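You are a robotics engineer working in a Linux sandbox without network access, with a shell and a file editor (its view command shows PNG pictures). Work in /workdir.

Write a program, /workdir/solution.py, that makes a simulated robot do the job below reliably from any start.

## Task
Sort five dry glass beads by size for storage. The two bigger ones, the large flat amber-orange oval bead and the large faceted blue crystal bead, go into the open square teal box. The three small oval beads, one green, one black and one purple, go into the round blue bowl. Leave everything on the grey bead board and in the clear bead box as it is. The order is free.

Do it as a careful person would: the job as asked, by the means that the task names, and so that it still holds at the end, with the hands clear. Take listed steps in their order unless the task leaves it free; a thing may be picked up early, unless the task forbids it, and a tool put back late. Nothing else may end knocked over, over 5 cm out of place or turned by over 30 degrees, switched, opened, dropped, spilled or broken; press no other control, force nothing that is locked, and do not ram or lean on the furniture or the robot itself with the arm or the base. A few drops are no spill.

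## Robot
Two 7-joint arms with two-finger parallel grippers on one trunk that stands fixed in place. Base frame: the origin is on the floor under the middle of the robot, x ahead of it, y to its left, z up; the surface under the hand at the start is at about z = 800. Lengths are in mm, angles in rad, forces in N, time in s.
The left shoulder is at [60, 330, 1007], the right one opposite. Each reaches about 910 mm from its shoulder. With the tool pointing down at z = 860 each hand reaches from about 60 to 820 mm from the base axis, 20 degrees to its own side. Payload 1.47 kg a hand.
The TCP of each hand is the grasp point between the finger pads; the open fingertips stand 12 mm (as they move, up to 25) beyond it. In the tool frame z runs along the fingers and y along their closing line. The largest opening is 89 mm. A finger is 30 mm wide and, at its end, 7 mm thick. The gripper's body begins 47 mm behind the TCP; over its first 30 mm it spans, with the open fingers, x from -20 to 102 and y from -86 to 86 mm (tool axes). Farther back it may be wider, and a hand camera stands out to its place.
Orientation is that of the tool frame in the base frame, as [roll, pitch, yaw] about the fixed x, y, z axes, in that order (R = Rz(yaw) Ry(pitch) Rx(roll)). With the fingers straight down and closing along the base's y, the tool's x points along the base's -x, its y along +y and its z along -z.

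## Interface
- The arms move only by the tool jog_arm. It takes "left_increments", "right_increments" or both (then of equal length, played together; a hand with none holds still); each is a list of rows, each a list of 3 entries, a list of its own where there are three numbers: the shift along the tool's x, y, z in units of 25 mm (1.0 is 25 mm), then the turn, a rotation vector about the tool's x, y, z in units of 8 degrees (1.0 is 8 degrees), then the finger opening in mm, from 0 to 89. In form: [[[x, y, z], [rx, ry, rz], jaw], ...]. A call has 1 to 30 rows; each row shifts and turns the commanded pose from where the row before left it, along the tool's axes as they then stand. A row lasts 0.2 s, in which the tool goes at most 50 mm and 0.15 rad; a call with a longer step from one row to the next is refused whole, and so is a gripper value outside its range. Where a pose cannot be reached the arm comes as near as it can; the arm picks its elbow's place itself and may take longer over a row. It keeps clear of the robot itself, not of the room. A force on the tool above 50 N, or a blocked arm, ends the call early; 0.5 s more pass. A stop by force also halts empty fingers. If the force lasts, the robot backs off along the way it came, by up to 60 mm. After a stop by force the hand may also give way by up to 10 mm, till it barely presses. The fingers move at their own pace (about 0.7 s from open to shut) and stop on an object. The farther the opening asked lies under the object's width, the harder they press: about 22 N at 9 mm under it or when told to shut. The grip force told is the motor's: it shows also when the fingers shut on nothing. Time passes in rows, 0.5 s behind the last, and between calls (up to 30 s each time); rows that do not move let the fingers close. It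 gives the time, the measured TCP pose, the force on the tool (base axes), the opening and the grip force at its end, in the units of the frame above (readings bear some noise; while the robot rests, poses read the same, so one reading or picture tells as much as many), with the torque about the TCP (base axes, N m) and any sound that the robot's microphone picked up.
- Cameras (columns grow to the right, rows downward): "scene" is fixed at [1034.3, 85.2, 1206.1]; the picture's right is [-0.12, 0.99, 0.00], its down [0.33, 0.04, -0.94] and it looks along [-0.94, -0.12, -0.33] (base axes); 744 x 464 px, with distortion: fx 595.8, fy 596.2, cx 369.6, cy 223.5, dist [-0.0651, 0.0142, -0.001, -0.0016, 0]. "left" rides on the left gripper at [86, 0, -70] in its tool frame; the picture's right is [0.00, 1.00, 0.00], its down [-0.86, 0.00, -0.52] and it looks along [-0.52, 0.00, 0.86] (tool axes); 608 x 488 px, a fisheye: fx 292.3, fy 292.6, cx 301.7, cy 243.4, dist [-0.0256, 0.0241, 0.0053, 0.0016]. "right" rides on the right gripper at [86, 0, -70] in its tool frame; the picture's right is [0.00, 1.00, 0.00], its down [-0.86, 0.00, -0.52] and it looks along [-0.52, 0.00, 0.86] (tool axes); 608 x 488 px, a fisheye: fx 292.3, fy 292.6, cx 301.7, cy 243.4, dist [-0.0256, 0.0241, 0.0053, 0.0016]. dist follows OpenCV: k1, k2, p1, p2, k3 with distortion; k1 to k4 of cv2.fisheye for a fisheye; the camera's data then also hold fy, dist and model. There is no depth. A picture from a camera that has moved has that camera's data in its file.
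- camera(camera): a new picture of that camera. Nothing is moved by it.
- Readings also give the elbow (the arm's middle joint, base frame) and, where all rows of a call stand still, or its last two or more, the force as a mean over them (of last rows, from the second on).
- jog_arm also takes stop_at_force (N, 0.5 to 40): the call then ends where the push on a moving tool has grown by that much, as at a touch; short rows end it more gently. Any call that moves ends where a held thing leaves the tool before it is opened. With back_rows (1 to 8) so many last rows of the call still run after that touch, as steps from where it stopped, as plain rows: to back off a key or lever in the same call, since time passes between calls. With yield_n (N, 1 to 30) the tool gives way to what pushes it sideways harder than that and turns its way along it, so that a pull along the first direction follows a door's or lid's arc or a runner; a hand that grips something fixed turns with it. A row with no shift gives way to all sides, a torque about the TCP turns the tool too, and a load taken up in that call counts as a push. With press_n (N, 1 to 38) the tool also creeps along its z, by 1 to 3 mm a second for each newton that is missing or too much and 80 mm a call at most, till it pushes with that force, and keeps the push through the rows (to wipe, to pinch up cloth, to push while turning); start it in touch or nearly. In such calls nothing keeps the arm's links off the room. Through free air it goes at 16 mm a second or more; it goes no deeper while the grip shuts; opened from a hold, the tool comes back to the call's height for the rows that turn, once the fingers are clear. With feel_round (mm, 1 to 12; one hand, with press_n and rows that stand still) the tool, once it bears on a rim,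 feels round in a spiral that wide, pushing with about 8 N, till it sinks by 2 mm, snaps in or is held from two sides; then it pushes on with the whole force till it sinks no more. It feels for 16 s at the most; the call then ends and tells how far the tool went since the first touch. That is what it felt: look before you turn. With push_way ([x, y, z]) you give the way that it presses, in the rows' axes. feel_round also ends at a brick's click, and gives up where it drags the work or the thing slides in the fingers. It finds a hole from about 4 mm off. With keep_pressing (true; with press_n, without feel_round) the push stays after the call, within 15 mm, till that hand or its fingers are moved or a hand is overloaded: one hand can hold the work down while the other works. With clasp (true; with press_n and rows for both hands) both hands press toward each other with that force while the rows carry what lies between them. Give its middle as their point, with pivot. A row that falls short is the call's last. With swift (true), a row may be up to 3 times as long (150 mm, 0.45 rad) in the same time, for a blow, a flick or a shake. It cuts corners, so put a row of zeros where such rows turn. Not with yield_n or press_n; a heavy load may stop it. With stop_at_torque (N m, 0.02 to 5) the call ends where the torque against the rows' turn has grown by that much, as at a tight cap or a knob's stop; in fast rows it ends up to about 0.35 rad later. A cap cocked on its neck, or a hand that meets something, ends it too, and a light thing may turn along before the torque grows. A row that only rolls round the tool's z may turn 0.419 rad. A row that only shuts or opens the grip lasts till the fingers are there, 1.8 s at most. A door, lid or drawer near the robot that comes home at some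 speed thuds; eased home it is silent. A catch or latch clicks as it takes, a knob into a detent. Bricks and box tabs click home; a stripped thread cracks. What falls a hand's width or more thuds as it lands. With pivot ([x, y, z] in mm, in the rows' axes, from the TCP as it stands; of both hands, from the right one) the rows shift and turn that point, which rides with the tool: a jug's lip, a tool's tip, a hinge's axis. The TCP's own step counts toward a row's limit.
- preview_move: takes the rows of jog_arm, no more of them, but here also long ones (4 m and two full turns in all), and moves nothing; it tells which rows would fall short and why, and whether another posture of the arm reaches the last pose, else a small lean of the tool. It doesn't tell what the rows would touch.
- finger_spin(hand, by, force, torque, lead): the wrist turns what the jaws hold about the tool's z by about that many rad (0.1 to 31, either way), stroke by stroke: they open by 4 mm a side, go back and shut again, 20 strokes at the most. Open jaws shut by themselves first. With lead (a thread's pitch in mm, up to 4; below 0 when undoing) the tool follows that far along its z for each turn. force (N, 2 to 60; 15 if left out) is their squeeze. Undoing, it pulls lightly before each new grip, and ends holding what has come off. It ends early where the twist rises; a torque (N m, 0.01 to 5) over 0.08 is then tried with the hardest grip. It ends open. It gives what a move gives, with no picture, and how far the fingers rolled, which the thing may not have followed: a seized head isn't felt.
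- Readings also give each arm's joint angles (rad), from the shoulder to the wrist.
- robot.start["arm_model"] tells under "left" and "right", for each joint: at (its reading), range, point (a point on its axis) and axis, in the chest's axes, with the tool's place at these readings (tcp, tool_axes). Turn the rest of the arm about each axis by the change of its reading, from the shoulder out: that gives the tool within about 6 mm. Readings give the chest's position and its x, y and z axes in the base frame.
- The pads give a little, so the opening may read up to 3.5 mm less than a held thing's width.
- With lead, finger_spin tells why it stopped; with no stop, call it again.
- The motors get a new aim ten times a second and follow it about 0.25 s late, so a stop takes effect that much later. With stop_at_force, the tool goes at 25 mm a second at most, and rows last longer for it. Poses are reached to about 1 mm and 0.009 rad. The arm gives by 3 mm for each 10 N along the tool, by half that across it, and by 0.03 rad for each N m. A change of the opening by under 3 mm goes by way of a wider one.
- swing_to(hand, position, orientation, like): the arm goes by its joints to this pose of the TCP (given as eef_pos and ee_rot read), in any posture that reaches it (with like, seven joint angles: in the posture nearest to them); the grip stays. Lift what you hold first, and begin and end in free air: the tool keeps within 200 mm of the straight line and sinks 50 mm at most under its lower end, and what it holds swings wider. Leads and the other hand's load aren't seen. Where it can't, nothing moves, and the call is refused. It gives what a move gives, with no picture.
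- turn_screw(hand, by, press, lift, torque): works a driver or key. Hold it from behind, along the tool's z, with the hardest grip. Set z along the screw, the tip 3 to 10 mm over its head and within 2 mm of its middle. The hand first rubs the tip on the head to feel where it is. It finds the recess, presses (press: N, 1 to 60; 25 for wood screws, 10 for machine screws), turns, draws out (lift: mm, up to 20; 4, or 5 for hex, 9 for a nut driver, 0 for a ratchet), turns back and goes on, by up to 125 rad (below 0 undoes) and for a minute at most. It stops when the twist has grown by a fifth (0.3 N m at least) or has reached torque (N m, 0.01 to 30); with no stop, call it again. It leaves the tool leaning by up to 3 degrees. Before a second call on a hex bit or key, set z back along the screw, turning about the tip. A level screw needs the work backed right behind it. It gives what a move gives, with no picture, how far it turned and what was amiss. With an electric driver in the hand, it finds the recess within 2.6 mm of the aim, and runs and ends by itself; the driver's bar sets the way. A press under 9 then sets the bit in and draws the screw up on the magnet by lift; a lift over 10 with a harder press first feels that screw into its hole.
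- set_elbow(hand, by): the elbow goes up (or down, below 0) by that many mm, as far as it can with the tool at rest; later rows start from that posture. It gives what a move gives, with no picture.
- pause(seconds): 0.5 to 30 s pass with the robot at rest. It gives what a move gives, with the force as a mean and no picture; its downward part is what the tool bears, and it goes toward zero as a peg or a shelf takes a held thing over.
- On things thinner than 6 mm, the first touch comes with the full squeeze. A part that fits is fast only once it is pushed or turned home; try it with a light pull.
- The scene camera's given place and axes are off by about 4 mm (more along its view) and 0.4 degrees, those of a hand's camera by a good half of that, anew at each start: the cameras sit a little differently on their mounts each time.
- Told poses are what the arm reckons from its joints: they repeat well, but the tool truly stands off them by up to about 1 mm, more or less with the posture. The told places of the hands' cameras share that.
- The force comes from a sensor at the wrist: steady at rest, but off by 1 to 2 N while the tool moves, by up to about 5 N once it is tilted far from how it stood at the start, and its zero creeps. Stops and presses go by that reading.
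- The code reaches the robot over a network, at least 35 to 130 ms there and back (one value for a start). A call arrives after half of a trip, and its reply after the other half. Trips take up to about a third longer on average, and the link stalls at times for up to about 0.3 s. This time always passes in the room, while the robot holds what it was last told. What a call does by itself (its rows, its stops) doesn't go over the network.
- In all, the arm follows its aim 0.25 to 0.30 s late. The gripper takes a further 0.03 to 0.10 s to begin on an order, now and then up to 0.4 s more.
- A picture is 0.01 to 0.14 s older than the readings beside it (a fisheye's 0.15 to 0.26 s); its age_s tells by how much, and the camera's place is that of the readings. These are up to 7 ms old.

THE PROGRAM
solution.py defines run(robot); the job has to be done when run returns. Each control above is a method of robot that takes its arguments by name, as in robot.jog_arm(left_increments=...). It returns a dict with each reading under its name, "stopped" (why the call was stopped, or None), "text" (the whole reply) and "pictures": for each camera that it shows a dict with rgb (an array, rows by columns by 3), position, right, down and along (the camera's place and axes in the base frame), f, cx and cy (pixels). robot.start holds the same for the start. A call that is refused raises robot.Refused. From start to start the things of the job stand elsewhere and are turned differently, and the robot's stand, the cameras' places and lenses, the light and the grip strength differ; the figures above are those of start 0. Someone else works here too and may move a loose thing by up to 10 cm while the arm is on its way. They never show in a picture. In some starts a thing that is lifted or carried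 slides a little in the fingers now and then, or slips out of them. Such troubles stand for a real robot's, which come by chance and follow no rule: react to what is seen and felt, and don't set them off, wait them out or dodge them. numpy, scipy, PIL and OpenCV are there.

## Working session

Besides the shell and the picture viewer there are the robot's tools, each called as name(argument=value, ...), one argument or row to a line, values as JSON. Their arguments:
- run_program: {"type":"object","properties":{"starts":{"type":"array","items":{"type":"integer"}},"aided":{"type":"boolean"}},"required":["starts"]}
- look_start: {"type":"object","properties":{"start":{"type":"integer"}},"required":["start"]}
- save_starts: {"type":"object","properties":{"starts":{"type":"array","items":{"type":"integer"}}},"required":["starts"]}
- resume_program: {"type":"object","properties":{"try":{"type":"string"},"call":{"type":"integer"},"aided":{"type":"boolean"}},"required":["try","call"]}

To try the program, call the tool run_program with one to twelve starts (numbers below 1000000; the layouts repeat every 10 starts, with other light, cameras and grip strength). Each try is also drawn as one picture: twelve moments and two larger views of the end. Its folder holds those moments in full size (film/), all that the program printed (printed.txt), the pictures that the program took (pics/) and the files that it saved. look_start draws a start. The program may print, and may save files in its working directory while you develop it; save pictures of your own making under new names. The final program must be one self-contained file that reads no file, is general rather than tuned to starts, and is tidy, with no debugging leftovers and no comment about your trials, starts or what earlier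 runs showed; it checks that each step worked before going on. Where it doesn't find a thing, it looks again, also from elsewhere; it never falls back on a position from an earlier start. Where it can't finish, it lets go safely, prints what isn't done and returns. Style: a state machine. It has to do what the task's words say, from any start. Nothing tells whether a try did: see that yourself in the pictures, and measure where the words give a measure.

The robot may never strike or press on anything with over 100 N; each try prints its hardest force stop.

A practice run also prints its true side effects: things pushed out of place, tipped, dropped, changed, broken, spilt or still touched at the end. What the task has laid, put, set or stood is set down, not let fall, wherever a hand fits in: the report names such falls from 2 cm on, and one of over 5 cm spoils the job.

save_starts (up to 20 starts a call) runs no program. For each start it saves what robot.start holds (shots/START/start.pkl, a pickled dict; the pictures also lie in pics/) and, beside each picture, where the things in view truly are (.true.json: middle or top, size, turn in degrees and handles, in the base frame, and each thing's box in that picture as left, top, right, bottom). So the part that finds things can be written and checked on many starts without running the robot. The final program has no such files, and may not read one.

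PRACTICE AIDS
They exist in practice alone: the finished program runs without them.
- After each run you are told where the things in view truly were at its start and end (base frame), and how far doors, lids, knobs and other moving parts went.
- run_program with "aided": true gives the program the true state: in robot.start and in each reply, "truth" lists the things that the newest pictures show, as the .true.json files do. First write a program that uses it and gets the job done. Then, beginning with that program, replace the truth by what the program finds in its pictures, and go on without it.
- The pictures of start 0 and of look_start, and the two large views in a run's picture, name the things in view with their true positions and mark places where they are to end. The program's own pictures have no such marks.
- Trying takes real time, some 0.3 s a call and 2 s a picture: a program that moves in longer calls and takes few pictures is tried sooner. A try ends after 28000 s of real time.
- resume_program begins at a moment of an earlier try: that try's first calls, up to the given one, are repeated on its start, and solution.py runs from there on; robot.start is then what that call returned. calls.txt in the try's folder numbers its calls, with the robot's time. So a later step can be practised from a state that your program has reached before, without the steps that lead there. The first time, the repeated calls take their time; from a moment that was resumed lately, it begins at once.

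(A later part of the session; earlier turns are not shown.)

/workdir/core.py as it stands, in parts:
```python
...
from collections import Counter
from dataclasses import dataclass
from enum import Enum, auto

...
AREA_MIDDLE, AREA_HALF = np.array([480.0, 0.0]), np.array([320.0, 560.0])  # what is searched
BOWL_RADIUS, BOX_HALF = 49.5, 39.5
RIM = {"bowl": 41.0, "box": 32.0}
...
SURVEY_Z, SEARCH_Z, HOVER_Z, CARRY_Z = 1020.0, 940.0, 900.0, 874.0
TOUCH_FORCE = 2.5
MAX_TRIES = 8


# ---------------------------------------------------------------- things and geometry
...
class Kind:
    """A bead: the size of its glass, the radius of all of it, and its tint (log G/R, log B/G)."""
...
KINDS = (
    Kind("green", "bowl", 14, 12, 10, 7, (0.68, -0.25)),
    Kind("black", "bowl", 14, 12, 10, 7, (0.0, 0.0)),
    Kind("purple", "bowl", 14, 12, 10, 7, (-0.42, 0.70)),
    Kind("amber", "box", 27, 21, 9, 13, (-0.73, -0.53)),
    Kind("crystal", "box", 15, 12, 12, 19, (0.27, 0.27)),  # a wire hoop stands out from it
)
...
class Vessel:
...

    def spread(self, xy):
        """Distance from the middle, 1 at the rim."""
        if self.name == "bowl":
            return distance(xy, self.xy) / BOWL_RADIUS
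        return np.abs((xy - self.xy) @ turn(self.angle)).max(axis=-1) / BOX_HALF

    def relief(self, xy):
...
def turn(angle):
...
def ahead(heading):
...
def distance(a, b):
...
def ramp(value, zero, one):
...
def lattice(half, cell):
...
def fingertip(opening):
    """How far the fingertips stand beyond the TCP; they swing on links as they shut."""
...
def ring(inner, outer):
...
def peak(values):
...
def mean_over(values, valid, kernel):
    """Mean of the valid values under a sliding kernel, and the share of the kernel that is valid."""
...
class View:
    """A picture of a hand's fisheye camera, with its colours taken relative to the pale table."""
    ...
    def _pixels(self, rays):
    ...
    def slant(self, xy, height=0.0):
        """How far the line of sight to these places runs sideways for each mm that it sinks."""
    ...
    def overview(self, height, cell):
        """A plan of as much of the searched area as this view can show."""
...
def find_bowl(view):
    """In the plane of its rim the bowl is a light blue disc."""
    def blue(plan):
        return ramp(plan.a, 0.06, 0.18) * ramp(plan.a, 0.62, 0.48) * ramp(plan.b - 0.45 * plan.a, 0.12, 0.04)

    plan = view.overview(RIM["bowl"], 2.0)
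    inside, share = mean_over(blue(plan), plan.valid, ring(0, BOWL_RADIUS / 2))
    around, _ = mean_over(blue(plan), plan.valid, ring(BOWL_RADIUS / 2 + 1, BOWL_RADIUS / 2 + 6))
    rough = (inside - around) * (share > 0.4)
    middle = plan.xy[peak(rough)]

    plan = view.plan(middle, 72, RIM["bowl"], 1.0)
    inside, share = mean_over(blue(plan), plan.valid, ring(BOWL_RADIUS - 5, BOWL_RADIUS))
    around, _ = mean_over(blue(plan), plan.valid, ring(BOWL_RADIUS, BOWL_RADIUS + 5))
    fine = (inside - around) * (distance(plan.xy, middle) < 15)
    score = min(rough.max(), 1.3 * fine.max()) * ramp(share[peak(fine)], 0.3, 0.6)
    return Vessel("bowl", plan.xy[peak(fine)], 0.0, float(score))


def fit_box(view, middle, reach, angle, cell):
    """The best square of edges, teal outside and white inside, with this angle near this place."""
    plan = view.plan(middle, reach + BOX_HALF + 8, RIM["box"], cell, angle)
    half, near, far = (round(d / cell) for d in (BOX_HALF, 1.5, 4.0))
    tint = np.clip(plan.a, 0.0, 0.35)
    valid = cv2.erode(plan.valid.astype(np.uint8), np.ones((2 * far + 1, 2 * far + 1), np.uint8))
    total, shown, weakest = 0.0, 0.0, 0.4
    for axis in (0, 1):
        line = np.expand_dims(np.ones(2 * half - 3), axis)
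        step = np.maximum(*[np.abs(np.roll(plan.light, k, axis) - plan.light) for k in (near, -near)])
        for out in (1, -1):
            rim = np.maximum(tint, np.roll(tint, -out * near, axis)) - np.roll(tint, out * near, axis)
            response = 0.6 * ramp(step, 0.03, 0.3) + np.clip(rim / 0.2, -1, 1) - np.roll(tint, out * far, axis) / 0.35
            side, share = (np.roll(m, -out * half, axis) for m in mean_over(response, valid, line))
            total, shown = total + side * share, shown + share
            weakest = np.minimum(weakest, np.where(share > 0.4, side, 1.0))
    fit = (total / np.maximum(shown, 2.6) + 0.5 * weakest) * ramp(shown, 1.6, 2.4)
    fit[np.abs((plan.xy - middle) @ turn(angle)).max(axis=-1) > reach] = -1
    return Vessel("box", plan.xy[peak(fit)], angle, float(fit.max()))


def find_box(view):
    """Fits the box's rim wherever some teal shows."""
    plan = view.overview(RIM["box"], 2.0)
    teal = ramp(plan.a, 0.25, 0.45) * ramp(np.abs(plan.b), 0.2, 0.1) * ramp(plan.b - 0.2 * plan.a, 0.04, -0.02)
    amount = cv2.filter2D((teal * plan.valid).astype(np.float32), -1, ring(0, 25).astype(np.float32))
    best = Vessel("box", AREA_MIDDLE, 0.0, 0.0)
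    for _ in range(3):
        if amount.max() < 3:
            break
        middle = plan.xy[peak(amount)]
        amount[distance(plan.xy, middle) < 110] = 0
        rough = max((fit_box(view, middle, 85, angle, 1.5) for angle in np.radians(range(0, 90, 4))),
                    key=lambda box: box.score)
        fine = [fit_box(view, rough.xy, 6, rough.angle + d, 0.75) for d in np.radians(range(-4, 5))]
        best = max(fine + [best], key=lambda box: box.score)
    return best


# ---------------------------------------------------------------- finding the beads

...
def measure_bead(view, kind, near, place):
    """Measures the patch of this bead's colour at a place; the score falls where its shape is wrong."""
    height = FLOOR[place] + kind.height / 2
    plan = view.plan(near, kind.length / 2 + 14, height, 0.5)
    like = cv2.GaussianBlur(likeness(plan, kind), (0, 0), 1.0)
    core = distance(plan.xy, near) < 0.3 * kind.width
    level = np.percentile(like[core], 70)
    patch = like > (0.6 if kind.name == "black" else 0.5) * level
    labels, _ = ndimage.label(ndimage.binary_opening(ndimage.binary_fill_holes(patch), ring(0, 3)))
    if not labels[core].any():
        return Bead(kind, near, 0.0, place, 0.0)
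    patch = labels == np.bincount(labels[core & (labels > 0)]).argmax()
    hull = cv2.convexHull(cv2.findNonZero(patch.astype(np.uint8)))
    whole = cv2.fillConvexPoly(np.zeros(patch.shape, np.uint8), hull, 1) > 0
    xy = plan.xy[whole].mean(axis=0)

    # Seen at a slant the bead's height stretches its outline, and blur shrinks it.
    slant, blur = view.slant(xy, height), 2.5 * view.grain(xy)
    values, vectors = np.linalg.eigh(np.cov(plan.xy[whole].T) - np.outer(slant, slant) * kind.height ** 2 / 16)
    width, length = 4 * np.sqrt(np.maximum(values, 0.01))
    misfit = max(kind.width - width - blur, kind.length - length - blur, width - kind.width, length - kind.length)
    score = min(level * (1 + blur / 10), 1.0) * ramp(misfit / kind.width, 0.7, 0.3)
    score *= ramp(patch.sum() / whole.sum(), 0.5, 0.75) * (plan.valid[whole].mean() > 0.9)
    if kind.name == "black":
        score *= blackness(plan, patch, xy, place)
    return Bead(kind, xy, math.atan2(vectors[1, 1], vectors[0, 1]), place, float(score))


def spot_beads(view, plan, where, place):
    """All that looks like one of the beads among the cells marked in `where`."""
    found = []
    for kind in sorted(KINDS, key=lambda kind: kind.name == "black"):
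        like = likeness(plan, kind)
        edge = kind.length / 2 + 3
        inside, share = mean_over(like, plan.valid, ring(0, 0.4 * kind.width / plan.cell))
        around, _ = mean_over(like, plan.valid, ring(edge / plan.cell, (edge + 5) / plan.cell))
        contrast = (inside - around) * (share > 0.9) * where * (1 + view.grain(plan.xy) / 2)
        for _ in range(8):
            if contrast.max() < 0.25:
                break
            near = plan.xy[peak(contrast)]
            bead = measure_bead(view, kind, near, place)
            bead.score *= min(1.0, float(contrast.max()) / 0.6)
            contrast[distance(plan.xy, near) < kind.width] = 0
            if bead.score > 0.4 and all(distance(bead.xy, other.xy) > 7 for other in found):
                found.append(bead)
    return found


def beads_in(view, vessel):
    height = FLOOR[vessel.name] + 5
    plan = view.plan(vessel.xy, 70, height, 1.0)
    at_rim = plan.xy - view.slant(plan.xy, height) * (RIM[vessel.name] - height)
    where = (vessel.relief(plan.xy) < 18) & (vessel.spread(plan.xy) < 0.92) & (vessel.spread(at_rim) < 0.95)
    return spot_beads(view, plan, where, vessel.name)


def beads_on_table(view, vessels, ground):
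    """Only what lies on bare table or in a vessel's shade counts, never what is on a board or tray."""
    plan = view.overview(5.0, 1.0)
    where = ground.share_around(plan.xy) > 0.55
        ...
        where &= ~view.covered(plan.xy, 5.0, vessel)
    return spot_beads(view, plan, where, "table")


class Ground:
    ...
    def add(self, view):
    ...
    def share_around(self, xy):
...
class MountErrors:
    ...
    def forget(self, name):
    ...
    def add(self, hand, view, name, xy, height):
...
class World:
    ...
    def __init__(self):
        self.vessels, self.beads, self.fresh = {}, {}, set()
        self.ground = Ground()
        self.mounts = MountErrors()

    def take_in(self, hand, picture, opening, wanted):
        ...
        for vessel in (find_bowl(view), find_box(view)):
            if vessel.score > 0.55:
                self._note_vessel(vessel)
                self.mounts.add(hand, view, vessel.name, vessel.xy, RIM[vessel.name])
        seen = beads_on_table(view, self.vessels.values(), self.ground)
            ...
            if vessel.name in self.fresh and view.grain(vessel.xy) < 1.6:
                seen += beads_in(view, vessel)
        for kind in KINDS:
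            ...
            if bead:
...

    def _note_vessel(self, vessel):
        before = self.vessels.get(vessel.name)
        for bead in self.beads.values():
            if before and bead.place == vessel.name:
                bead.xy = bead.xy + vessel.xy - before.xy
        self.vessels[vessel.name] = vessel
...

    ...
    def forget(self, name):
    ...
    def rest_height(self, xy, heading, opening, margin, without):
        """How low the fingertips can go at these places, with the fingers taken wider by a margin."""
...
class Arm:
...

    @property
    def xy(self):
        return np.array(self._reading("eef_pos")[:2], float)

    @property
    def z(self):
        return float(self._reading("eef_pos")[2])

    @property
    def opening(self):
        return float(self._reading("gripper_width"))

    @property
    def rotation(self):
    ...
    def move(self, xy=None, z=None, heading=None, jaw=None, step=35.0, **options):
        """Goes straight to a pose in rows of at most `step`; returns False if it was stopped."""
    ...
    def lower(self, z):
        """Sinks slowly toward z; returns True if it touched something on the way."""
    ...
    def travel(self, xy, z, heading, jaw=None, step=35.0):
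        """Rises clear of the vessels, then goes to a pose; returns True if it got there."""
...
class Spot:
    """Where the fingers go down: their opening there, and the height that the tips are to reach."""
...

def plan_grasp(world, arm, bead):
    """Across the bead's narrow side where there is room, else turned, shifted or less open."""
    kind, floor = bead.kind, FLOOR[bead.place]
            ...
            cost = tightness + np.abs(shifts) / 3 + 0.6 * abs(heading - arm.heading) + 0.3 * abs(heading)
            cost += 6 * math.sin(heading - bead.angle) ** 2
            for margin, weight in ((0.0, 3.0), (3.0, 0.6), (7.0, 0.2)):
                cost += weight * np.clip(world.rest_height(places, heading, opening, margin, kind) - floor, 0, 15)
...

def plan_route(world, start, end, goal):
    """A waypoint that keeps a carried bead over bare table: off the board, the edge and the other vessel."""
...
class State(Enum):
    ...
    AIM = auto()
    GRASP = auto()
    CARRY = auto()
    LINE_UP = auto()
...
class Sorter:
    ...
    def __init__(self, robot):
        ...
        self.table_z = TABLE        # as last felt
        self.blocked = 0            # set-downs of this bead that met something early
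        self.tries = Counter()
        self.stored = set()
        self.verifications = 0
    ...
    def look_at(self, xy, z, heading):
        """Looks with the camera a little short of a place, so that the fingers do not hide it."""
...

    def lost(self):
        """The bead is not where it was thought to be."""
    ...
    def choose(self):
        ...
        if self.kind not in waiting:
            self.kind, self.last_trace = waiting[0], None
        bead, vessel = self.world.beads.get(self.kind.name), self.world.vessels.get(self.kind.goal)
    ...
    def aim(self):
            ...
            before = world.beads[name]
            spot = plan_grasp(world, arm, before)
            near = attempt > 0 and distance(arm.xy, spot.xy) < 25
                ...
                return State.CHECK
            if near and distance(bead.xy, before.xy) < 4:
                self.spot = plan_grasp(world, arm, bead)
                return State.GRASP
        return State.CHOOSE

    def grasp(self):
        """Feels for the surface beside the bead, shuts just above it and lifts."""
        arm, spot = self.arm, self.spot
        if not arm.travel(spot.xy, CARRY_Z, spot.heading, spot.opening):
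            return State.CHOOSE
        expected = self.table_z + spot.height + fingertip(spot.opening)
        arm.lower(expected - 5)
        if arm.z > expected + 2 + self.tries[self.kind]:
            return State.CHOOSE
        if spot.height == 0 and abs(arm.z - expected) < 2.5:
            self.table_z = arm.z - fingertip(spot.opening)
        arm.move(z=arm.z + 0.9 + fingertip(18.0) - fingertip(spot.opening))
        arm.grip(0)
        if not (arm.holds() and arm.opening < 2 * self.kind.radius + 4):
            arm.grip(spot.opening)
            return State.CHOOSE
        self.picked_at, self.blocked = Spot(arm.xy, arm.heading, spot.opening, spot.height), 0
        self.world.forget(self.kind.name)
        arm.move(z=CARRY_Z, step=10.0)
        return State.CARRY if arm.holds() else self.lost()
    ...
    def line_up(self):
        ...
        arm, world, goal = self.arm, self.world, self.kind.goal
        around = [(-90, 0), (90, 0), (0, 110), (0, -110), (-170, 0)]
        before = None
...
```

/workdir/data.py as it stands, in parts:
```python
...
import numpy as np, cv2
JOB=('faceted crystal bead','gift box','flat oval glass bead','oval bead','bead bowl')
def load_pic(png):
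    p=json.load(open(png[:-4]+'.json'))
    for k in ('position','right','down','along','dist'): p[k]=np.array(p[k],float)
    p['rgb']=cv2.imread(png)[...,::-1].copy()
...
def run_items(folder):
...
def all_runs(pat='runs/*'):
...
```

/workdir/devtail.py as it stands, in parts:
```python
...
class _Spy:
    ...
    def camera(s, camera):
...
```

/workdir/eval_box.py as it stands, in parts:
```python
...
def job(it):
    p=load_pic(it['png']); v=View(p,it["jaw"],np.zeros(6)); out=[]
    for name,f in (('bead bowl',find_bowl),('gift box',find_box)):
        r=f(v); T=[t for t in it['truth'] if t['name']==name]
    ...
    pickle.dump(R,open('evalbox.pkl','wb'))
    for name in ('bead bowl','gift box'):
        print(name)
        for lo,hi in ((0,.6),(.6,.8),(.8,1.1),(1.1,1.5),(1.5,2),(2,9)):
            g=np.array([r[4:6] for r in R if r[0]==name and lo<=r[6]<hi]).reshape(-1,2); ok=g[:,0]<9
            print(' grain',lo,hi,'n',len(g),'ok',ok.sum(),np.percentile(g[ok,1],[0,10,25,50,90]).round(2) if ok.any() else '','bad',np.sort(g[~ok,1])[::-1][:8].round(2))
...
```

View /workdir/view/m1.png

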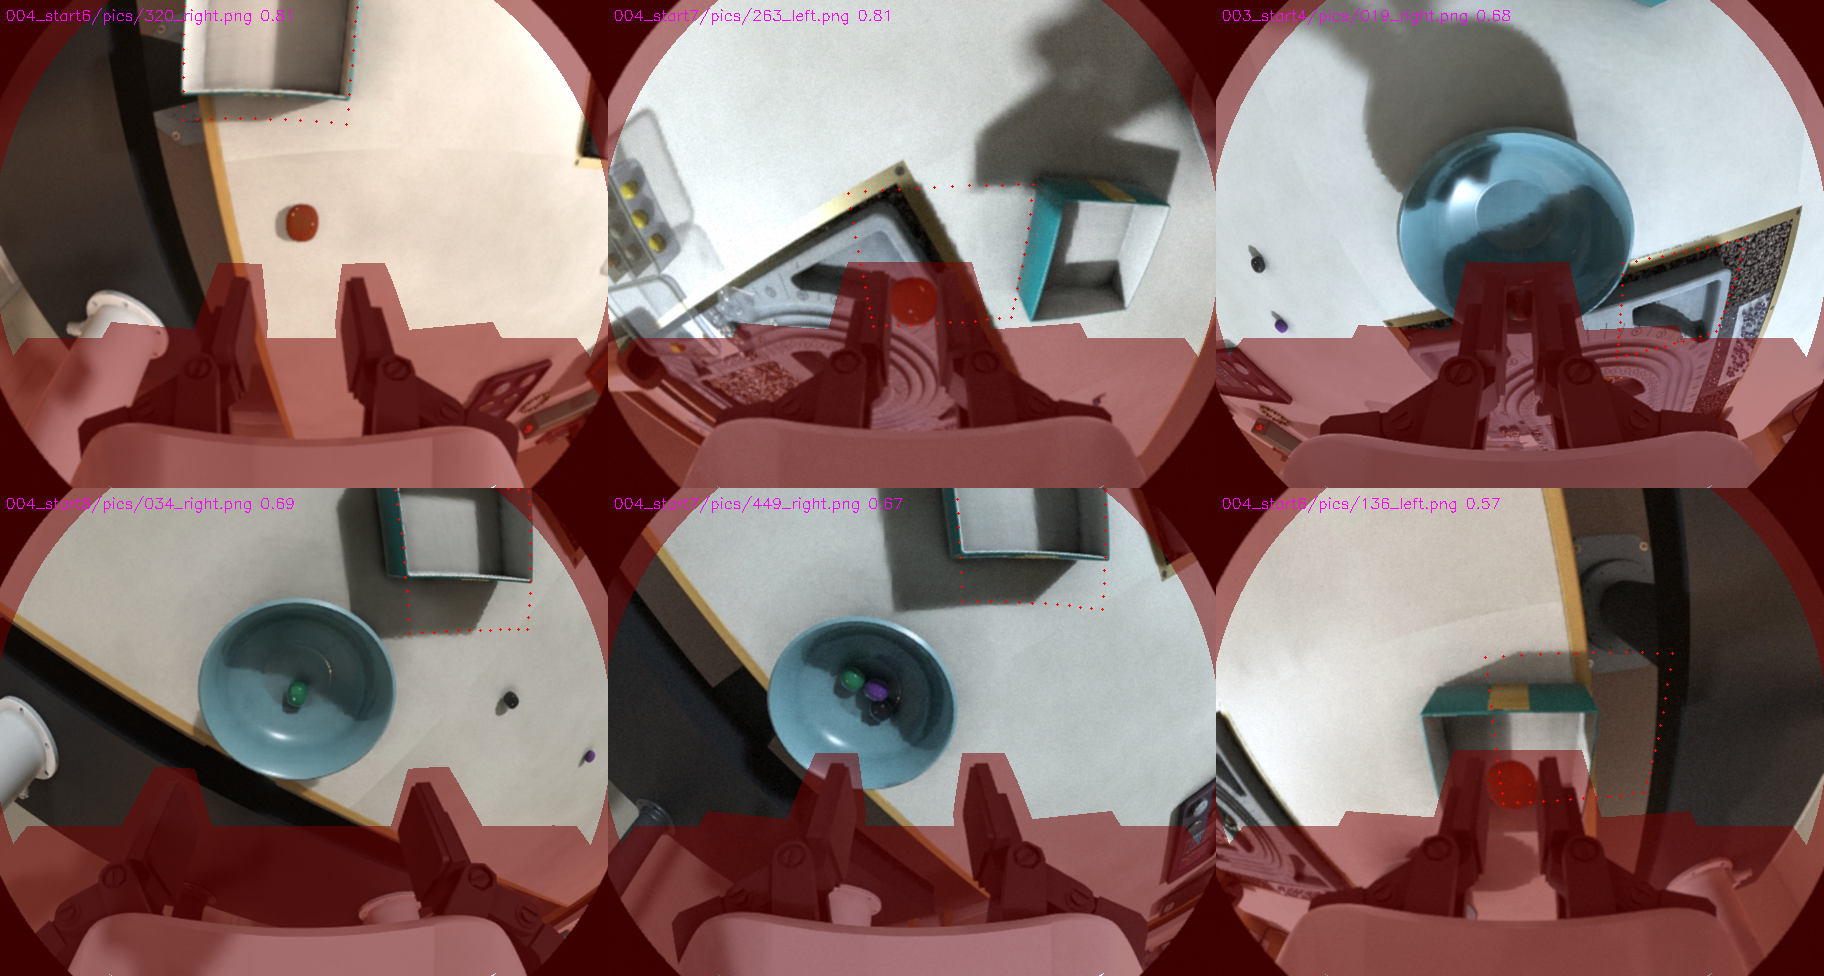

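```bash
cd /workdir && cp core.py core_v1.py && python3 - <<'E'
s=open('core.py').read()
a=s.index('def fit_box('); b=s.index('# ---------------------------------------------------------------- finding the beads')
new='''def fit_box(view, middle, reach, angle, cell):
    """The square with this angle near this place that is most like the box's rim, and the evidence for it.

    The rim is a teal edge with white inside; more teal lies outside only where the wall faces the camera.
    """
    plan = view.plan(middle, reach + BOX_HALF + 8, RIM["box"], cell, angle)
    half, near, far = (round(d / cell) for d in (BOX_HALF, 1.5, 4.0))
    teal = np.clip(plan.a / 0.35, 0.0, 1.0)
    valid = cv2.erode(plan.valid.astype(np.uint8), np.ones((2 * far + 1, 2 * far + 1), np.uint8))
    wall = -RIM["box"] * view.slant(plan.xy) @ turn(angle)
    total, shown, weakest = 0.0, [0.0, 0.0], 0.4
    for axis in (0, 1):
        line = np.expand_dims(np.ones(2 * half - 3), axis)
        step = np.maximum(*[np.abs(np.roll(plan.light, k, axis) - plan.light) for k in (near, -near)])
        for out in (1, -1):
            inside, just_inside, just_outside, outside = (np.roll(teal, out * k, axis) for k in (far, near, -near, -far))
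            rim = np.clip(1.75 * (np.maximum(teal, just_outside) - just_inside), -1, 1)
            facing = out * wall[..., axis]
            wrong = inside + outside * ramp(facing, 2, 0) + 0.5 * (1 - outside) * ramp(facing, 4, 8)
            response = 0.6 * ramp(step, 0.03, 0.3) + rim - wrong
            side, share = (np.roll(m, -out * half, axis) for m in mean_over(response, valid, line))
            total, shown[axis] = total + side * share, shown[axis] + share
            weakest = np.minimum(weakest, np.where(share > 0.4, side, 1.0))
    evidence = total - 0.25 * sum(shown) + weakest
    best = peak(np.where(np.abs((plan.xy - middle) @ turn(angle)).max(axis=-1) <= reach, evidence, -9))
    shown = [share[best] for share in shown]
    score = (total[best] / max(sum(shown), 2.0) + 0.5 * weakest[best]) * ramp(min(shown), 0.15, 0.4)
    return evidence[best], Vessel("box", plan.xy[best], angle, float(score))


def find_box(view):
    """Fits the box's rim wherever some teal shows."""
    def best_of(fits):
        return max(fits, key=lambda fit: fit[0])[1]

    plan = view.overview(RIM["box"], 2.0)
    teal = ramp(plan.a, 0.25, 0.45) * ramp(np.abs(plan.b), 0.2, 0.1) * ramp(plan.b - 0.2 * plan.a, 0.04, -0.02)
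    amount = cv2.filter2D((teal * plan.valid).astype(np.float32), -1, ring(0, 25).astype(np.float32))
    fits = [(0.0, Vessel("box", AREA_MIDDLE, 0.0, 0.0))]
    for _ in range(3):
        if amount.max() < 3:
            break
        middle = plan.xy[peak(amount)]
        amount[distance(plan.xy, middle) < 110] = 0
        rough = best_of(fit_box(view, middle, 85, angle, 1.5) for angle in np.radians(range(0, 90, 4)))
        fits += [fit_box(view, rough.xy, 6, rough.angle + d, 0.75) for d in np.radians(range(-4, 5))]
    return best_of(fits)


'''
open('core.py','w').write(s[:a]+new+s[b:])
E
sed -i "s/for name,f in (('bead bowl',find_bowl),('gift box',find_box)):/for name,f in (('gift box',find_box),):/; s/for name in ('bead bowl','gift box'):/for name in ('gift box',):/; s/g\[:,0\]<9/g[:,0]<11/; s/r\[4\]>=9/r[4]>=11/" eval_box.py; time python3 eval_box.py 'runs/00[34]*'
```

```text
gift box
 grain 0 0.6 n 45 ok 45 [0.91 1.27 1.46 1.52 1.63] bad []
 grain 0.6 0.8 n 173 ok 155 [0.   0.92 1.14 1.3  1.51] bad [0.66 0.63 0.52 0.37 0.37 0.1  0.   0.  ]
 grain 0.8 1.1 n 129 ok 102 [0.   0.74 0.84 1.17 1.43] bad [0.67 0.56 0.16 0.15 0.14 0.12 0.12 0.02]
 grain 1.1 1.5 n 84 ok 34 [0.   0.21 0.77 0.92 1.31] bad [0.07 0.03 0.02 0.   0.   0.   0.   0.  ]
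 grain 1.5 2 n 91 ok 57 [0.   0.63 0.75 0.79 0.94] bad [0.06 0.   0.   0.   0.   0.   0.   0.  ]
 grain 2 9 n 108 ok 60 [0.04 0.29 0.6  0.88 1.14] bad [0.57 0.55 0.4  0.18 0.17 0.16 0.12 0.12]
  worst [('004_start7/pics/039_right.png', 'aim', 53, 0.67), ('003_start5/pics/020_right.png', 'lifted', 275, 0.66), ('003_start5/pics/010_right.png', 'hover900', 274, 0.63), ('003_start3/pics/113_left.png', 'hover860', 93, 0.57), ('004_start7/pics/037_right.png', 'aim', 126, 0.56), ('003_start4/pics/055_right.png', 'hover900', 75, 0.55), ('003_start2/pics/029_right.png', 'after', 277, 0.52), ('003_start2/pics/109_left.png', 'survey2', 16, 0.4)]
real	2m22.714s
user	4m38.768s
sys	0m3.045s
```

```bash
cd /workdir && python3 showbox.py 004_start7/pics/039_right.png 003_start5/pics/020_right.png 003_start3/pics/113_left.png 004_start7/pics/037_right.png 003_start4/pics/055_right.png 003_start2/pics/029_right.png; python3 - <<'E'
import pickle
R=pickle.load(open('/workdir/evalbox.pkl','rb'))
for r in sorted(R,key=lambda r:r[5]):
    if r[4]<11 and r[5]<0.72 and r[2] in('survey','survey2','line_up','over','check','search','after'): print(r[1][5:],r[2],round(r[4]),round(r[5],2),round(r[6],2),end=' | ')
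E
```

```text
003_start4/pics/067_right.png over 7 0.0 0.67 | 003_start4/pics/074_right.png after 8 0.0 0.72 | 004_start6/pics/106_right.png check 7 0.0 1.59 | 003_start5/pics/053_right.png after 5 0.01 0.89 | 004_start8/pics/082_right.png line_up 3 0.09 1.56 | 004_start7/pics/532_right.png check 3 0.16 1.42 | 003_start4/pics/043_right.png over 9 0.18 0.64 | 003_start2/pics/032_right.png survey2 2 0.3 2.22 | 003_start2/pics/132_left.png survey2 10 0.48 2.22 | 003_start4/pics/127_left.png after 3 0.51 0.67 | 004_start6/pics/004_left.png survey 5 0.54 1.68 | 003_start2/pics/083_left.png survey2 7 0.56 2.25 | 003_start2/pics/006_left.png survey 6 0.57 2.25 | 003_start5/pics/005_right.png survey 5 0.6 2.08 | 003_start5/pics/080_right.png survey2 7 0.6 2.07 | 003_start5/pics/056_right.png survey2 5 0.61 2.08 | 003_start5/pics/032_right.png survey2 6 0.62 2.07 | 003_start3/pics/109_left.png survey2 1 0.62 1.6 | 003_start4/pics/050_right.png after 9 0.67 0.69 | 004_start6/pics/063_right.png check 4 0.67 1.37 | 003_start3/pics/132_left.png survey2 2 0.68 1.6 | 004_start7/pics/311_left.png line_up 3 0.68 0.95 | 003_start5/pics/105_left.png after 0 0.7 0.77 | 003_start3/pics/006_left.png survey 4 0.7 1.61 | 004_start7/pics/263_left.png line_up 3 0.71 0.95 | 004_start7/pics/392_left.png line_up 3 0.72 0.95 | 
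```

View /workdir/view/m1.png

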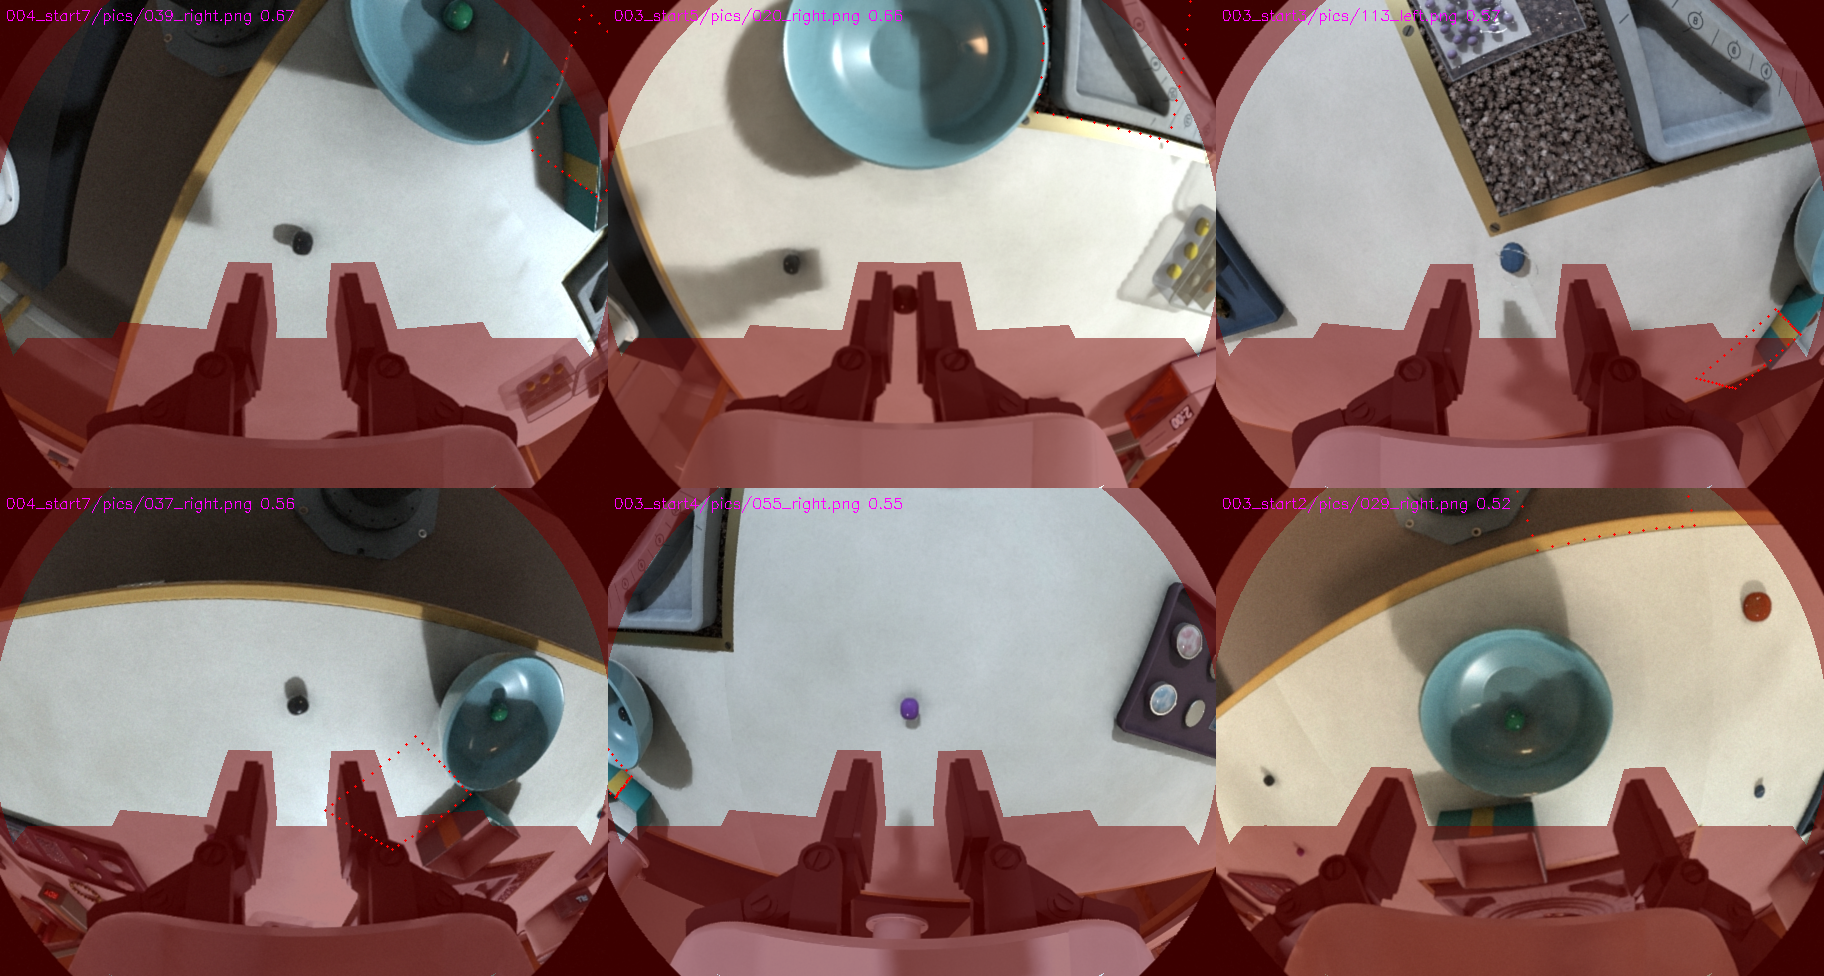

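```bash
cd /workdir && cat > crys.py <<'E'
from data import *; from core import *
ims=[];
for f in sorted(glob.glob('runs/00[34]*')):
    its=[i for i in run_items(f)]
    best=None; held=None
    for k,it in enumerate(its):
        T=[t for t in it['truth'] if t['name']=='faceted crystal bead']
        if not T: continue
        p=json.load(open(it['png'][:-4]+'.json')); c=np.array(T[0]['centre'])
        d=np.linalg.norm(c-p['position'])
        if c[2]<812 and it['jaw']>35 and it['jaw']<70 and d<175 and (best is None or d<best[0]-3): best=(d,it,T[0])
        if c[2]>830 and held is None: held=(it,T[0])
    if best:
        _,it,t=best; p=load_pic(it['png']); v=View(p,it['jaw'],np.zeros(6))
        xy=lattice((28,28),0.25)+t['centre'][:2]
        rays=np.dstack([xy-v.position[:2],np.full(xy.shape[:2],5-v.altitude)]); u,w=(q.astype(np.float32) for q in v._pixels(rays@v.axes.T))
        a=cv2.remap(p['rgb'][...,::-1].copy(),u,w,cv2.INTER_CUBIC); cv2.circle(a,(112,112),2,(0,0,255),-1)
        cv2.putText(a,f"{f[-6:]} yaw {t['yaw']} {t['size']}",(2,12),0,0.35,(0,0,255),1)
        b=np.zeros_like(a)
        if held:
            b=cv2.resize(cv2.imread(held[0]['png'])[255:345,257:347],a.shape[:2],interpolation=cv2.INTER_CUBIC); cv2.putText(b,f"w {held[0]['jaw']}",(2,12),0,0.5,(0,0,255),1)
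        ims.append(np.vstack([a,b]))
cv2.imwrite('view/m1.png',np.hstack(ims))
E
python3 crys.py
```

```text
(no output)
```

View /workdir/view/m1.png

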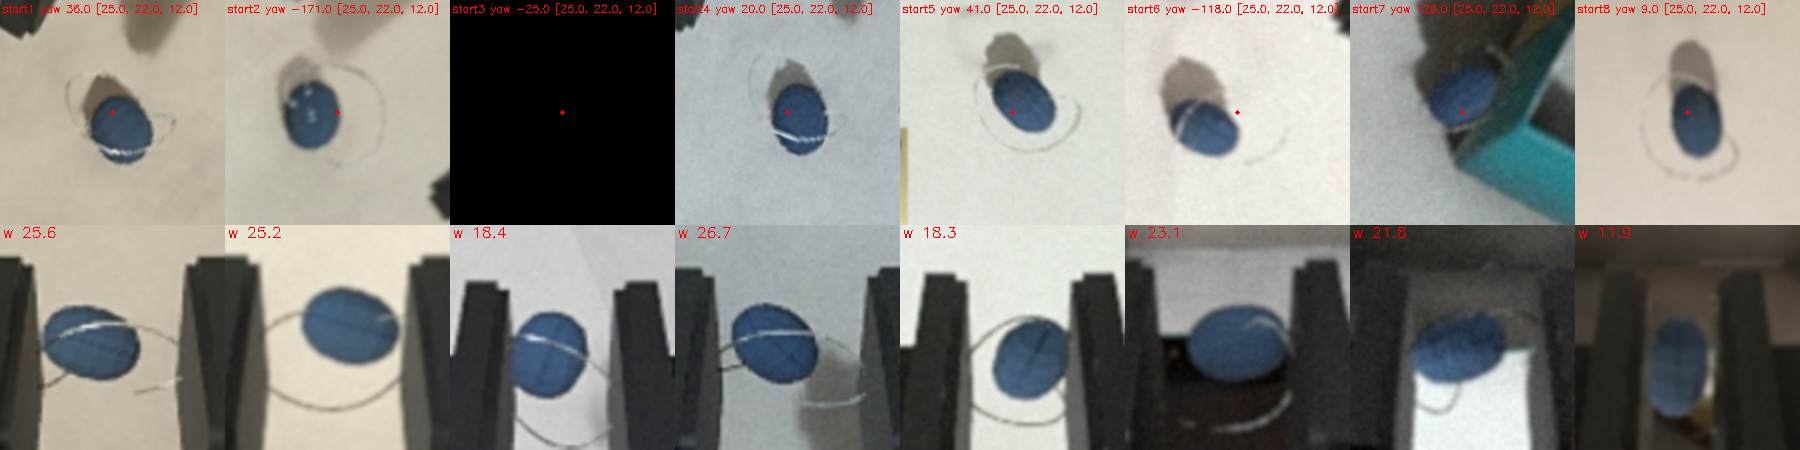

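```bash
cd /workdir && cat > eval_ang.py <<'E'
from data import *; from core import *
import sys
NAME={'amber':'flat oval glass bead','crystal':'faceted crystal bead'}
for it in all_runs(sys.argv[1]):
    if it['tag'] not in('aim','hover900','hover860'): continue
    for kind in KINDS[4:]:
        T=[t for t in it['truth'] if t['name']==NAME[kind.name]]
        if not T or T[0]['centre'][2]>812: continue
        p=load_pic(it['png']); c=np.array(T[0]['centre'])
        if np.linalg.norm(c-p['position'])>200: continue
        v=View(p,it['jaw'],np.zeros(6))
        plan=v.plan(c[:2],25,5.0,1.0)
        B=[b for b in spot_beads(v,plan,plan.valid,'table') if b.kind is kind]
        if B: b=B[0]; print(it['png'][9:],it['tag'],round(v.altitude),'score %.2f'%b.score,'ang err %.0f'%((np.degrees(b.angle)-T[0]['yaw']+90)%180-90),'off',((b.xy-c[:2])@turn(np.radians(T[0]['yaw']))).round(1),'rel view %.0f'%((np.degrees(np.arctan2(*v.slant(b.xy)[::-1]))-T[0]['yaw']+90)%180-90))
        else: print(it['png'][9:],'none')
E
python3 eval_ang.py 'runs/00[34]*' | awk '!/start7/ || ++n<7'
```

```text
start1/pics/096_left.png hover900 169 score 1.00 ang err -3 off [ 2.5 -2. ] rel view 20
start1/pics/098_left.png hover860 130 score 1.00 ang err -10 off [ 2.4 -1.9] rel view 20
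start1/pics/120_left.png hover900 169 score 1.00 ang err 13 off [ 5.2 -1.5] rel view -69
start1/pics/122_left.png hover860 129 score 1.00 ang err 20 off [ 4.5 -0.8] rel view -69
start2/pics/111_left.png hover900 170 score 1.00 ang err 0 off [1.  6.4] rel view -60
start2/pics/113_left.png hover860 130 score 1.00 ang err 2 off [-0.3  6.8] rel view -62
start3/pics/088_left.png none
start3/pics/090_left.png none
start3/pics/111_left.png hover900 172 score 1.00 ang err 12 off [1.  4.5] rel view 2
start3/pics/113_left.png hover860 129 score 1.00 ang err -2 off [2.5 4.1] rel view 3
start4/pics/108_left.png hover900 170 score 1.00 ang err 26 off [2.3 2.2] rel view -44
start4/pics/111_left.png hover860 130 score 1.00 ang err 38 off [1.9 2.5] rel view -45
start5/pics/087_left.png hover900 169 score 1.00 ang err -3 off [0.1 3.8] rel view 22
start5/pics/089_left.png hover860 130 score 1.00 ang err -6 off [-0.6  3.6] rel view 23
start5/pics/110_left.png hover900 169 score 1.00 ang err -1 off [3.2 1.9] rel view 7
start5/pics/112_left.png hover860 129 score 1.00 ang err 0 off [2.5 2.7] rel view 6
start6/pics/435_left.png aim 170 score 1.00 ang err 16 off [5.4 3.3] rel view -70
start6/pics/438_left.png aim 143 score 1.00 ang err 81 off [4.5 7.6] rel view 7
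start7/pics/461_left.png aim 170 score 1.00 ang err -14 off [3.  1.2] rel view 16
start7/pics/463_left.png aim 144 score 1.00 ang err 56 off [2.7 1.2] rel view 1
start7/pics/480_left.png aim 169 score 1.00 ang err -4 off [2.4 2.9] rel view 5
start7/pics/482_left.png aim 144 score 1.00 ang err -8 off [2.  3.2] rel view 5
start7/pics/487_left.png aim 170 score 1.00 ang err -9 off [2.2 3. ] rel view 5
start7/pics/489_left.png aim 143 score 1.00 ang err -5 off [2.3 2.7] rel view 4
start8/pics/096_left.png aim 144 score 0.81 ang err 41 off [3.3 0.3] rel view -34
start8/pics/141_left.png aim 144 score 0.72 ang err 39 off [3.2 0.7] rel view -36
start8/pics/184_left.png aim 144 score 0.57 ang err 41 off [3.  1.1] rel view -36
start8/pics/267_left.png none
start8/pics/308_left.png none
start8/pics/348_left.png none
start8/pics/388_left.png none
start8/pics/428_left.png aim 169 score 1.00 ang err -3 off [2.5 1.2] rel view 10
start8/pics/430_left.png aim 144 score 1.00 ang err 2 off [2.1 1.9] rel view 1
```

```bash
cd /workdir && python3 - <<'E'
s=open('core.py').read()
s=s.replace('''    patch = like > (0.6 if kind.name == "black" else 0.5) * level
''','''    patch = like > (0.6 if kind.name == "black" else 0.5) * level
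    if kind.name == "crystal":
        patch = ndimage.binary_closing(patch, ring(0, 5))  # its wire shines across it
''')
s=s.replace('Kind("crystal", "box", 15, 12, 12, 19, (0.27, 0.27))','Kind("crystal", "box", 17, 12, 12, 19, (0.27, 0.27))')
open('core.py','w').write(s)
E
python3 eval_ang.py 'runs/00[34]*' | awk '!/start7/ || ++n<7' | awk '{print $1,$3,$5,$8,$9,$10,$11,$12}' | tr '\n' '|'
```

```text
start1/pics/096_left.png 169 1.00 -3 off [ 2.5 -2.|start1/pics/098_left.png 130 1.00 -10 off [ 2.4 -1.9]|start1/pics/120_left.png 169 1.00 13 off [ 5.2 -1.5]|start1/pics/122_left.png 129 1.00 7 off [ 5. -1.2]|start2/pics/111_left.png 170 1.00 0 off [1. 6.4] rel|start2/pics/113_left.png 130 1.00 2 off [-0.3 6.8] rel|start3/pics/088_left.png       |start3/pics/090_left.png       |start3/pics/111_left.png 172 1.00 1 off [1.8 4.4] rel|start3/pics/113_left.png 129 1.00 -1 off [2.6 4.1] rel|start4/pics/108_left.png 170 1.00 5 off [2.9 2. ]|start4/pics/111_left.png 130 1.00 6 off [3.3 2. ]|start5/pics/087_left.png 169 1.00 -3 off [0.1 3.8] rel|start5/pics/089_left.png 130 1.00 -6 off [-0.6 3.6] rel|start5/pics/110_left.png 169 1.00 -1 off [3.2 1.9] rel|start5/pics/112_left.png 129 1.00 0 off [2.5 2.7] rel|start6/pics/435_left.png 170 1.00 16 off [5.4 3.3] rel|start6/pics/438_left.png 143 0.89 81 off [4.5 7.6] rel|start7/pics/461_left.png 170 1.00 -14 off [3. 1.2] rel|start7/pics/463_left.png 144 1.00 -1 off [3.5 1.1] rel|start7/pics/480_left.png 169 1.00 -4 off [2.4 2.9] rel|start7/pics/482_left.png 144 1.00 -8 off [2. 3.2] rel|start7/pics/487_left.png 170 1.00 -9 off [2.2 3. ]|start7/pics/489_left.png 143 1.00 -5 off [2.3 2.7] rel|start8/pics/096_left.png 144 0.81 41 off [3.3 0.3] rel|start8/pics/141_left.png 144 0.72 39 off [3.2 0.7] rel|start8/pics/184_left.png 144 0.57 41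 off [3. 1.1] rel|start8/pics/267_left.png       |start8/pics/308_left.png       |start8/pics/348_left.png       |start8/pics/388_left.png       |start8/pics/428_left.png 169 1.00 -3 off [2.5 1.2] rel|start8/pics/430_left.png 144 1.00 2 off [2.1 1.9] rel|
```

```bash
cd /workdir && python3 - <<'E'
s=open('core.py').read()
def rep(a,b,n=1):
    global s
    assert s.count(a)==n,(a,s.count(a))
    s=s.replace(a,b)
rep('from dataclasses import dataclass\n','from dataclasses import dataclass, replace\n')
rep('MAX_TRIES = 8\n','MAX_TRIES = 8\nPUSH, MAX_PUSHES = 20.0, 2  # how far and how often a vessel may be slid away from a bead\n')
rep('''    def spread(self, xy):
        """Distance from the middle, 1 at the rim."""
        if self.name == "bowl":
            return distance(xy, self.xy) / BOWL_RADIUS
        return np.abs((xy - self.xy) @ turn(self.angle)).max(axis=-1) / BOX_HALF
''','''    @property
    def half(self):
        return BOWL_RADIUS if self.name == "bowl" else BOX_HALF

    def spread(self, xy):
        """Distance from the middle, 1 at the rim."""
        if self.name == "bowl":
            return distance(xy, self.xy) / self.half
        return np.abs((xy - self.xy) @ turn(self.angle)).max(axis=-1) / self.half

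    def gap(self, xy):
        return (self.spread(xy) - 1) * self.half
''')
rep('score = min(rough.max(), 1.3 * fine.max()) * ramp','score = min(1.25 * rough.max(), 1.6 * fine.max()) * ramp')
rep('''def spot_beads(view, plan, where, place):
    """All that looks like one of the beads among the cells marked in `where`."""
    found = []
    for kind in sorted(KINDS, key=lambda kind: kind.name == "black"):''','''def spot_beads(view, plan, where, place, kinds):
    """All that looks like one of these beads among the cells marked in `where`."""
    found = []
    for kind in sorted(kinds, key=lambda kind: kind.name == "black"):''')
rep('def beads_in(view, vessel):','def beads_in(view, vessel, kinds):')
rep('return spot_beads(view, plan, where, vessel.name)','return spot_beads(view, plan, where, vessel.name, kinds)')
rep('return spot_beads(view, plan, where, "table")','return spot_beads(view, plan, where, "table", KINDS)')
rep('''        self.vessels, self.beads, self.fresh = {}, {}, set()
''','''        self.vessels, self.beads, self.fresh = {}, {}, set()
        self.handled = set()  # the kinds that have been picked up; only these can be in a vessel
''')
rep('''            if vessel.score > 0.55:
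                self._note_vessel(vessel)
''','''            before = self.vessels.get(vessel.name)
            if vessel.score > (0.5 if before and distance(vessel.xy, before.xy) < 12 else 0.75):
                self._note_vessel(vessel)
''')
rep('seen += beads_in(view, vessel)','seen += beads_in(view, vessel, self.handled)')
rep('''def plan_grasp(world, arm, bead):
    """Across the bead's narrow side where there is room, else turned, shifted or less open."""''','''def plan_grasp(world, arm, bead, failed):
    """Across the bead's narrow side where there is room, else turned, shifted or less open.

    It keeps away from the headings at which a grasp has failed.
    """''')
rep('''            cost += 6 * math.sin(heading - bead.angle) ** 2
''','''            cost += 6 * math.sin(heading - bead.angle) ** 2 + sum(8 * math.cos(heading - h) ** 16 for h in failed)
''')
rep('''def plan_route(''','''def plan_push(world, vessel, bead):
    """The direction in which a vessel gets clear of a bead, with bare table ahead of it and behind it."""
    def worth(way):
        gap = replace(vessel, xy=vessel.xy + PUSH * way).gap(bead.xy)
        bare = world.ground.share_around(vessel.xy + np.outer((1, -1), way) * (vessel.half + 25))
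        return min(gap, 20) + bare @ (12, 6)

    count = 4 if vessel.name == "box" else 24
    return max((ahead(vessel.angle + math.tau * i / count) for i in range(count)), key=worth)


def plan_route(''')
rep('''    GRASP = auto()
''','''    MAKE_ROOM = auto()
    GRASP = auto()
''')
rep('''        self.blocked = 0            # set-downs of this bead that met something early
        self.tries = Counter()
''','''        self.failed = []            # headings at which a grasp of this bead came to nothing
        self.blocked = 0            # set-downs of this bead that met something early
        self.tries, self.pushes = Counter(), Counter()
''')
rep('''    def lost(self):''','''    def crowding(self):
        """The vessel that stands close by the bead in work and may still be pushed away, if there is one."""
        bead = self.world.beads[self.kind.name]
        close = [v for v in self.world.vessels.values() if v.gap(bead.xy) < 25 and self.pushes[v.name] < MAX_PUSHES]
        return min(close, key=lambda v: v.gap(bead.xy), default=None) if bead.place == "table" else None

    def lost(self):''')
rep('self.kind, self.last_trace = waiting[0], None','self.kind, self.last_trace, self.failed = waiting[0], None, []')
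rep('spot = plan_grasp(world, arm, before)','spot = plan_grasp(world, arm, before, self.failed)')
rep('''            if near and distance(bead.xy, before.xy) < 4:
                self.spot = plan_grasp(world, arm, bead)
                return State.GRASP
        return State.CHOOSE
''','''            if near and distance(bead.xy, before.xy) < 4:
                self.spot = spot = plan_grasp(world, arm, bead, self.failed)
                hemmed_in = world.rest_height(spot.xy, spot.heading, spot.opening, 1.5, self.kind) > 3
                return State.MAKE_ROOM if (hemmed_in or len(self.failed) > 1) and self.crowding() else State.GRASP
        return State.CHOOSE

    def make_room(self):
        """Slides a vessel a little away from the bead, with the edges of both fingers against its top."""
        arm, vessel = self.arm, self.crowding()
        way = plan_push(self.world, vessel, self.world.beads[self.kind.name])
        start = vessel.xy - way * (vessel.half + 23)
        heading = math.atan2(way[1], way[0]) % (math.pi * arm.side)
        self.pushes[vessel.name] += 1
        if arm.travel(start, CARRY_Z, heading, 30.0):
            if not arm.lower(self.table_z + RIM[vessel.name] - 10 + fingertip(30.0)):
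                arm.move(start + way * (PUSH + 9), step=3.0, stop_at_force=2 * TOUCH_FORCE)
                arm.move(arm.xy - 6 * way, step=3.0)
        self.world.mounts.forget(vessel.name)
        self.look_at(vessel.xy, HOVER_Z, heading)
        self.failed = []
        return State.CHOOSE
''')
rep('''        arm.lower(expected - 5)
        if arm.z > expected''','''        self.failed.append(spot.heading)
        arm.lower(expected - 5)
        if arm.z > expected''')
rep('''        self.picked_at, self.blocked = Spot(arm.xy, arm.heading, spot.opening, spot.height), 0
        self.world.forget(self.kind.name)
''','''        self.picked_at, self.blocked, self.failed = replace(spot, xy=arm.xy), 0, []
        self.world.handled.add(self.kind)
        self.world.forget(self.kind.name)
''')
rep('around = [(-90, 0), (90, 0), (0, 110), (0, -110), (-170, 0)]','around = [(50, 0), (120, 0), (-40, 0), (40, 110), (40, -110)]')
open('core.py','w').write(s)
E
sed -i 's/spot_beads(v,plan,plan.valid,.table.)/spot_beads(v,plan,plan.valid,"table",KINDS)/' eval_ang.py
python3 -c "import core" && cat core.py devtail.py > solution.py
```

```text
(no output)
```

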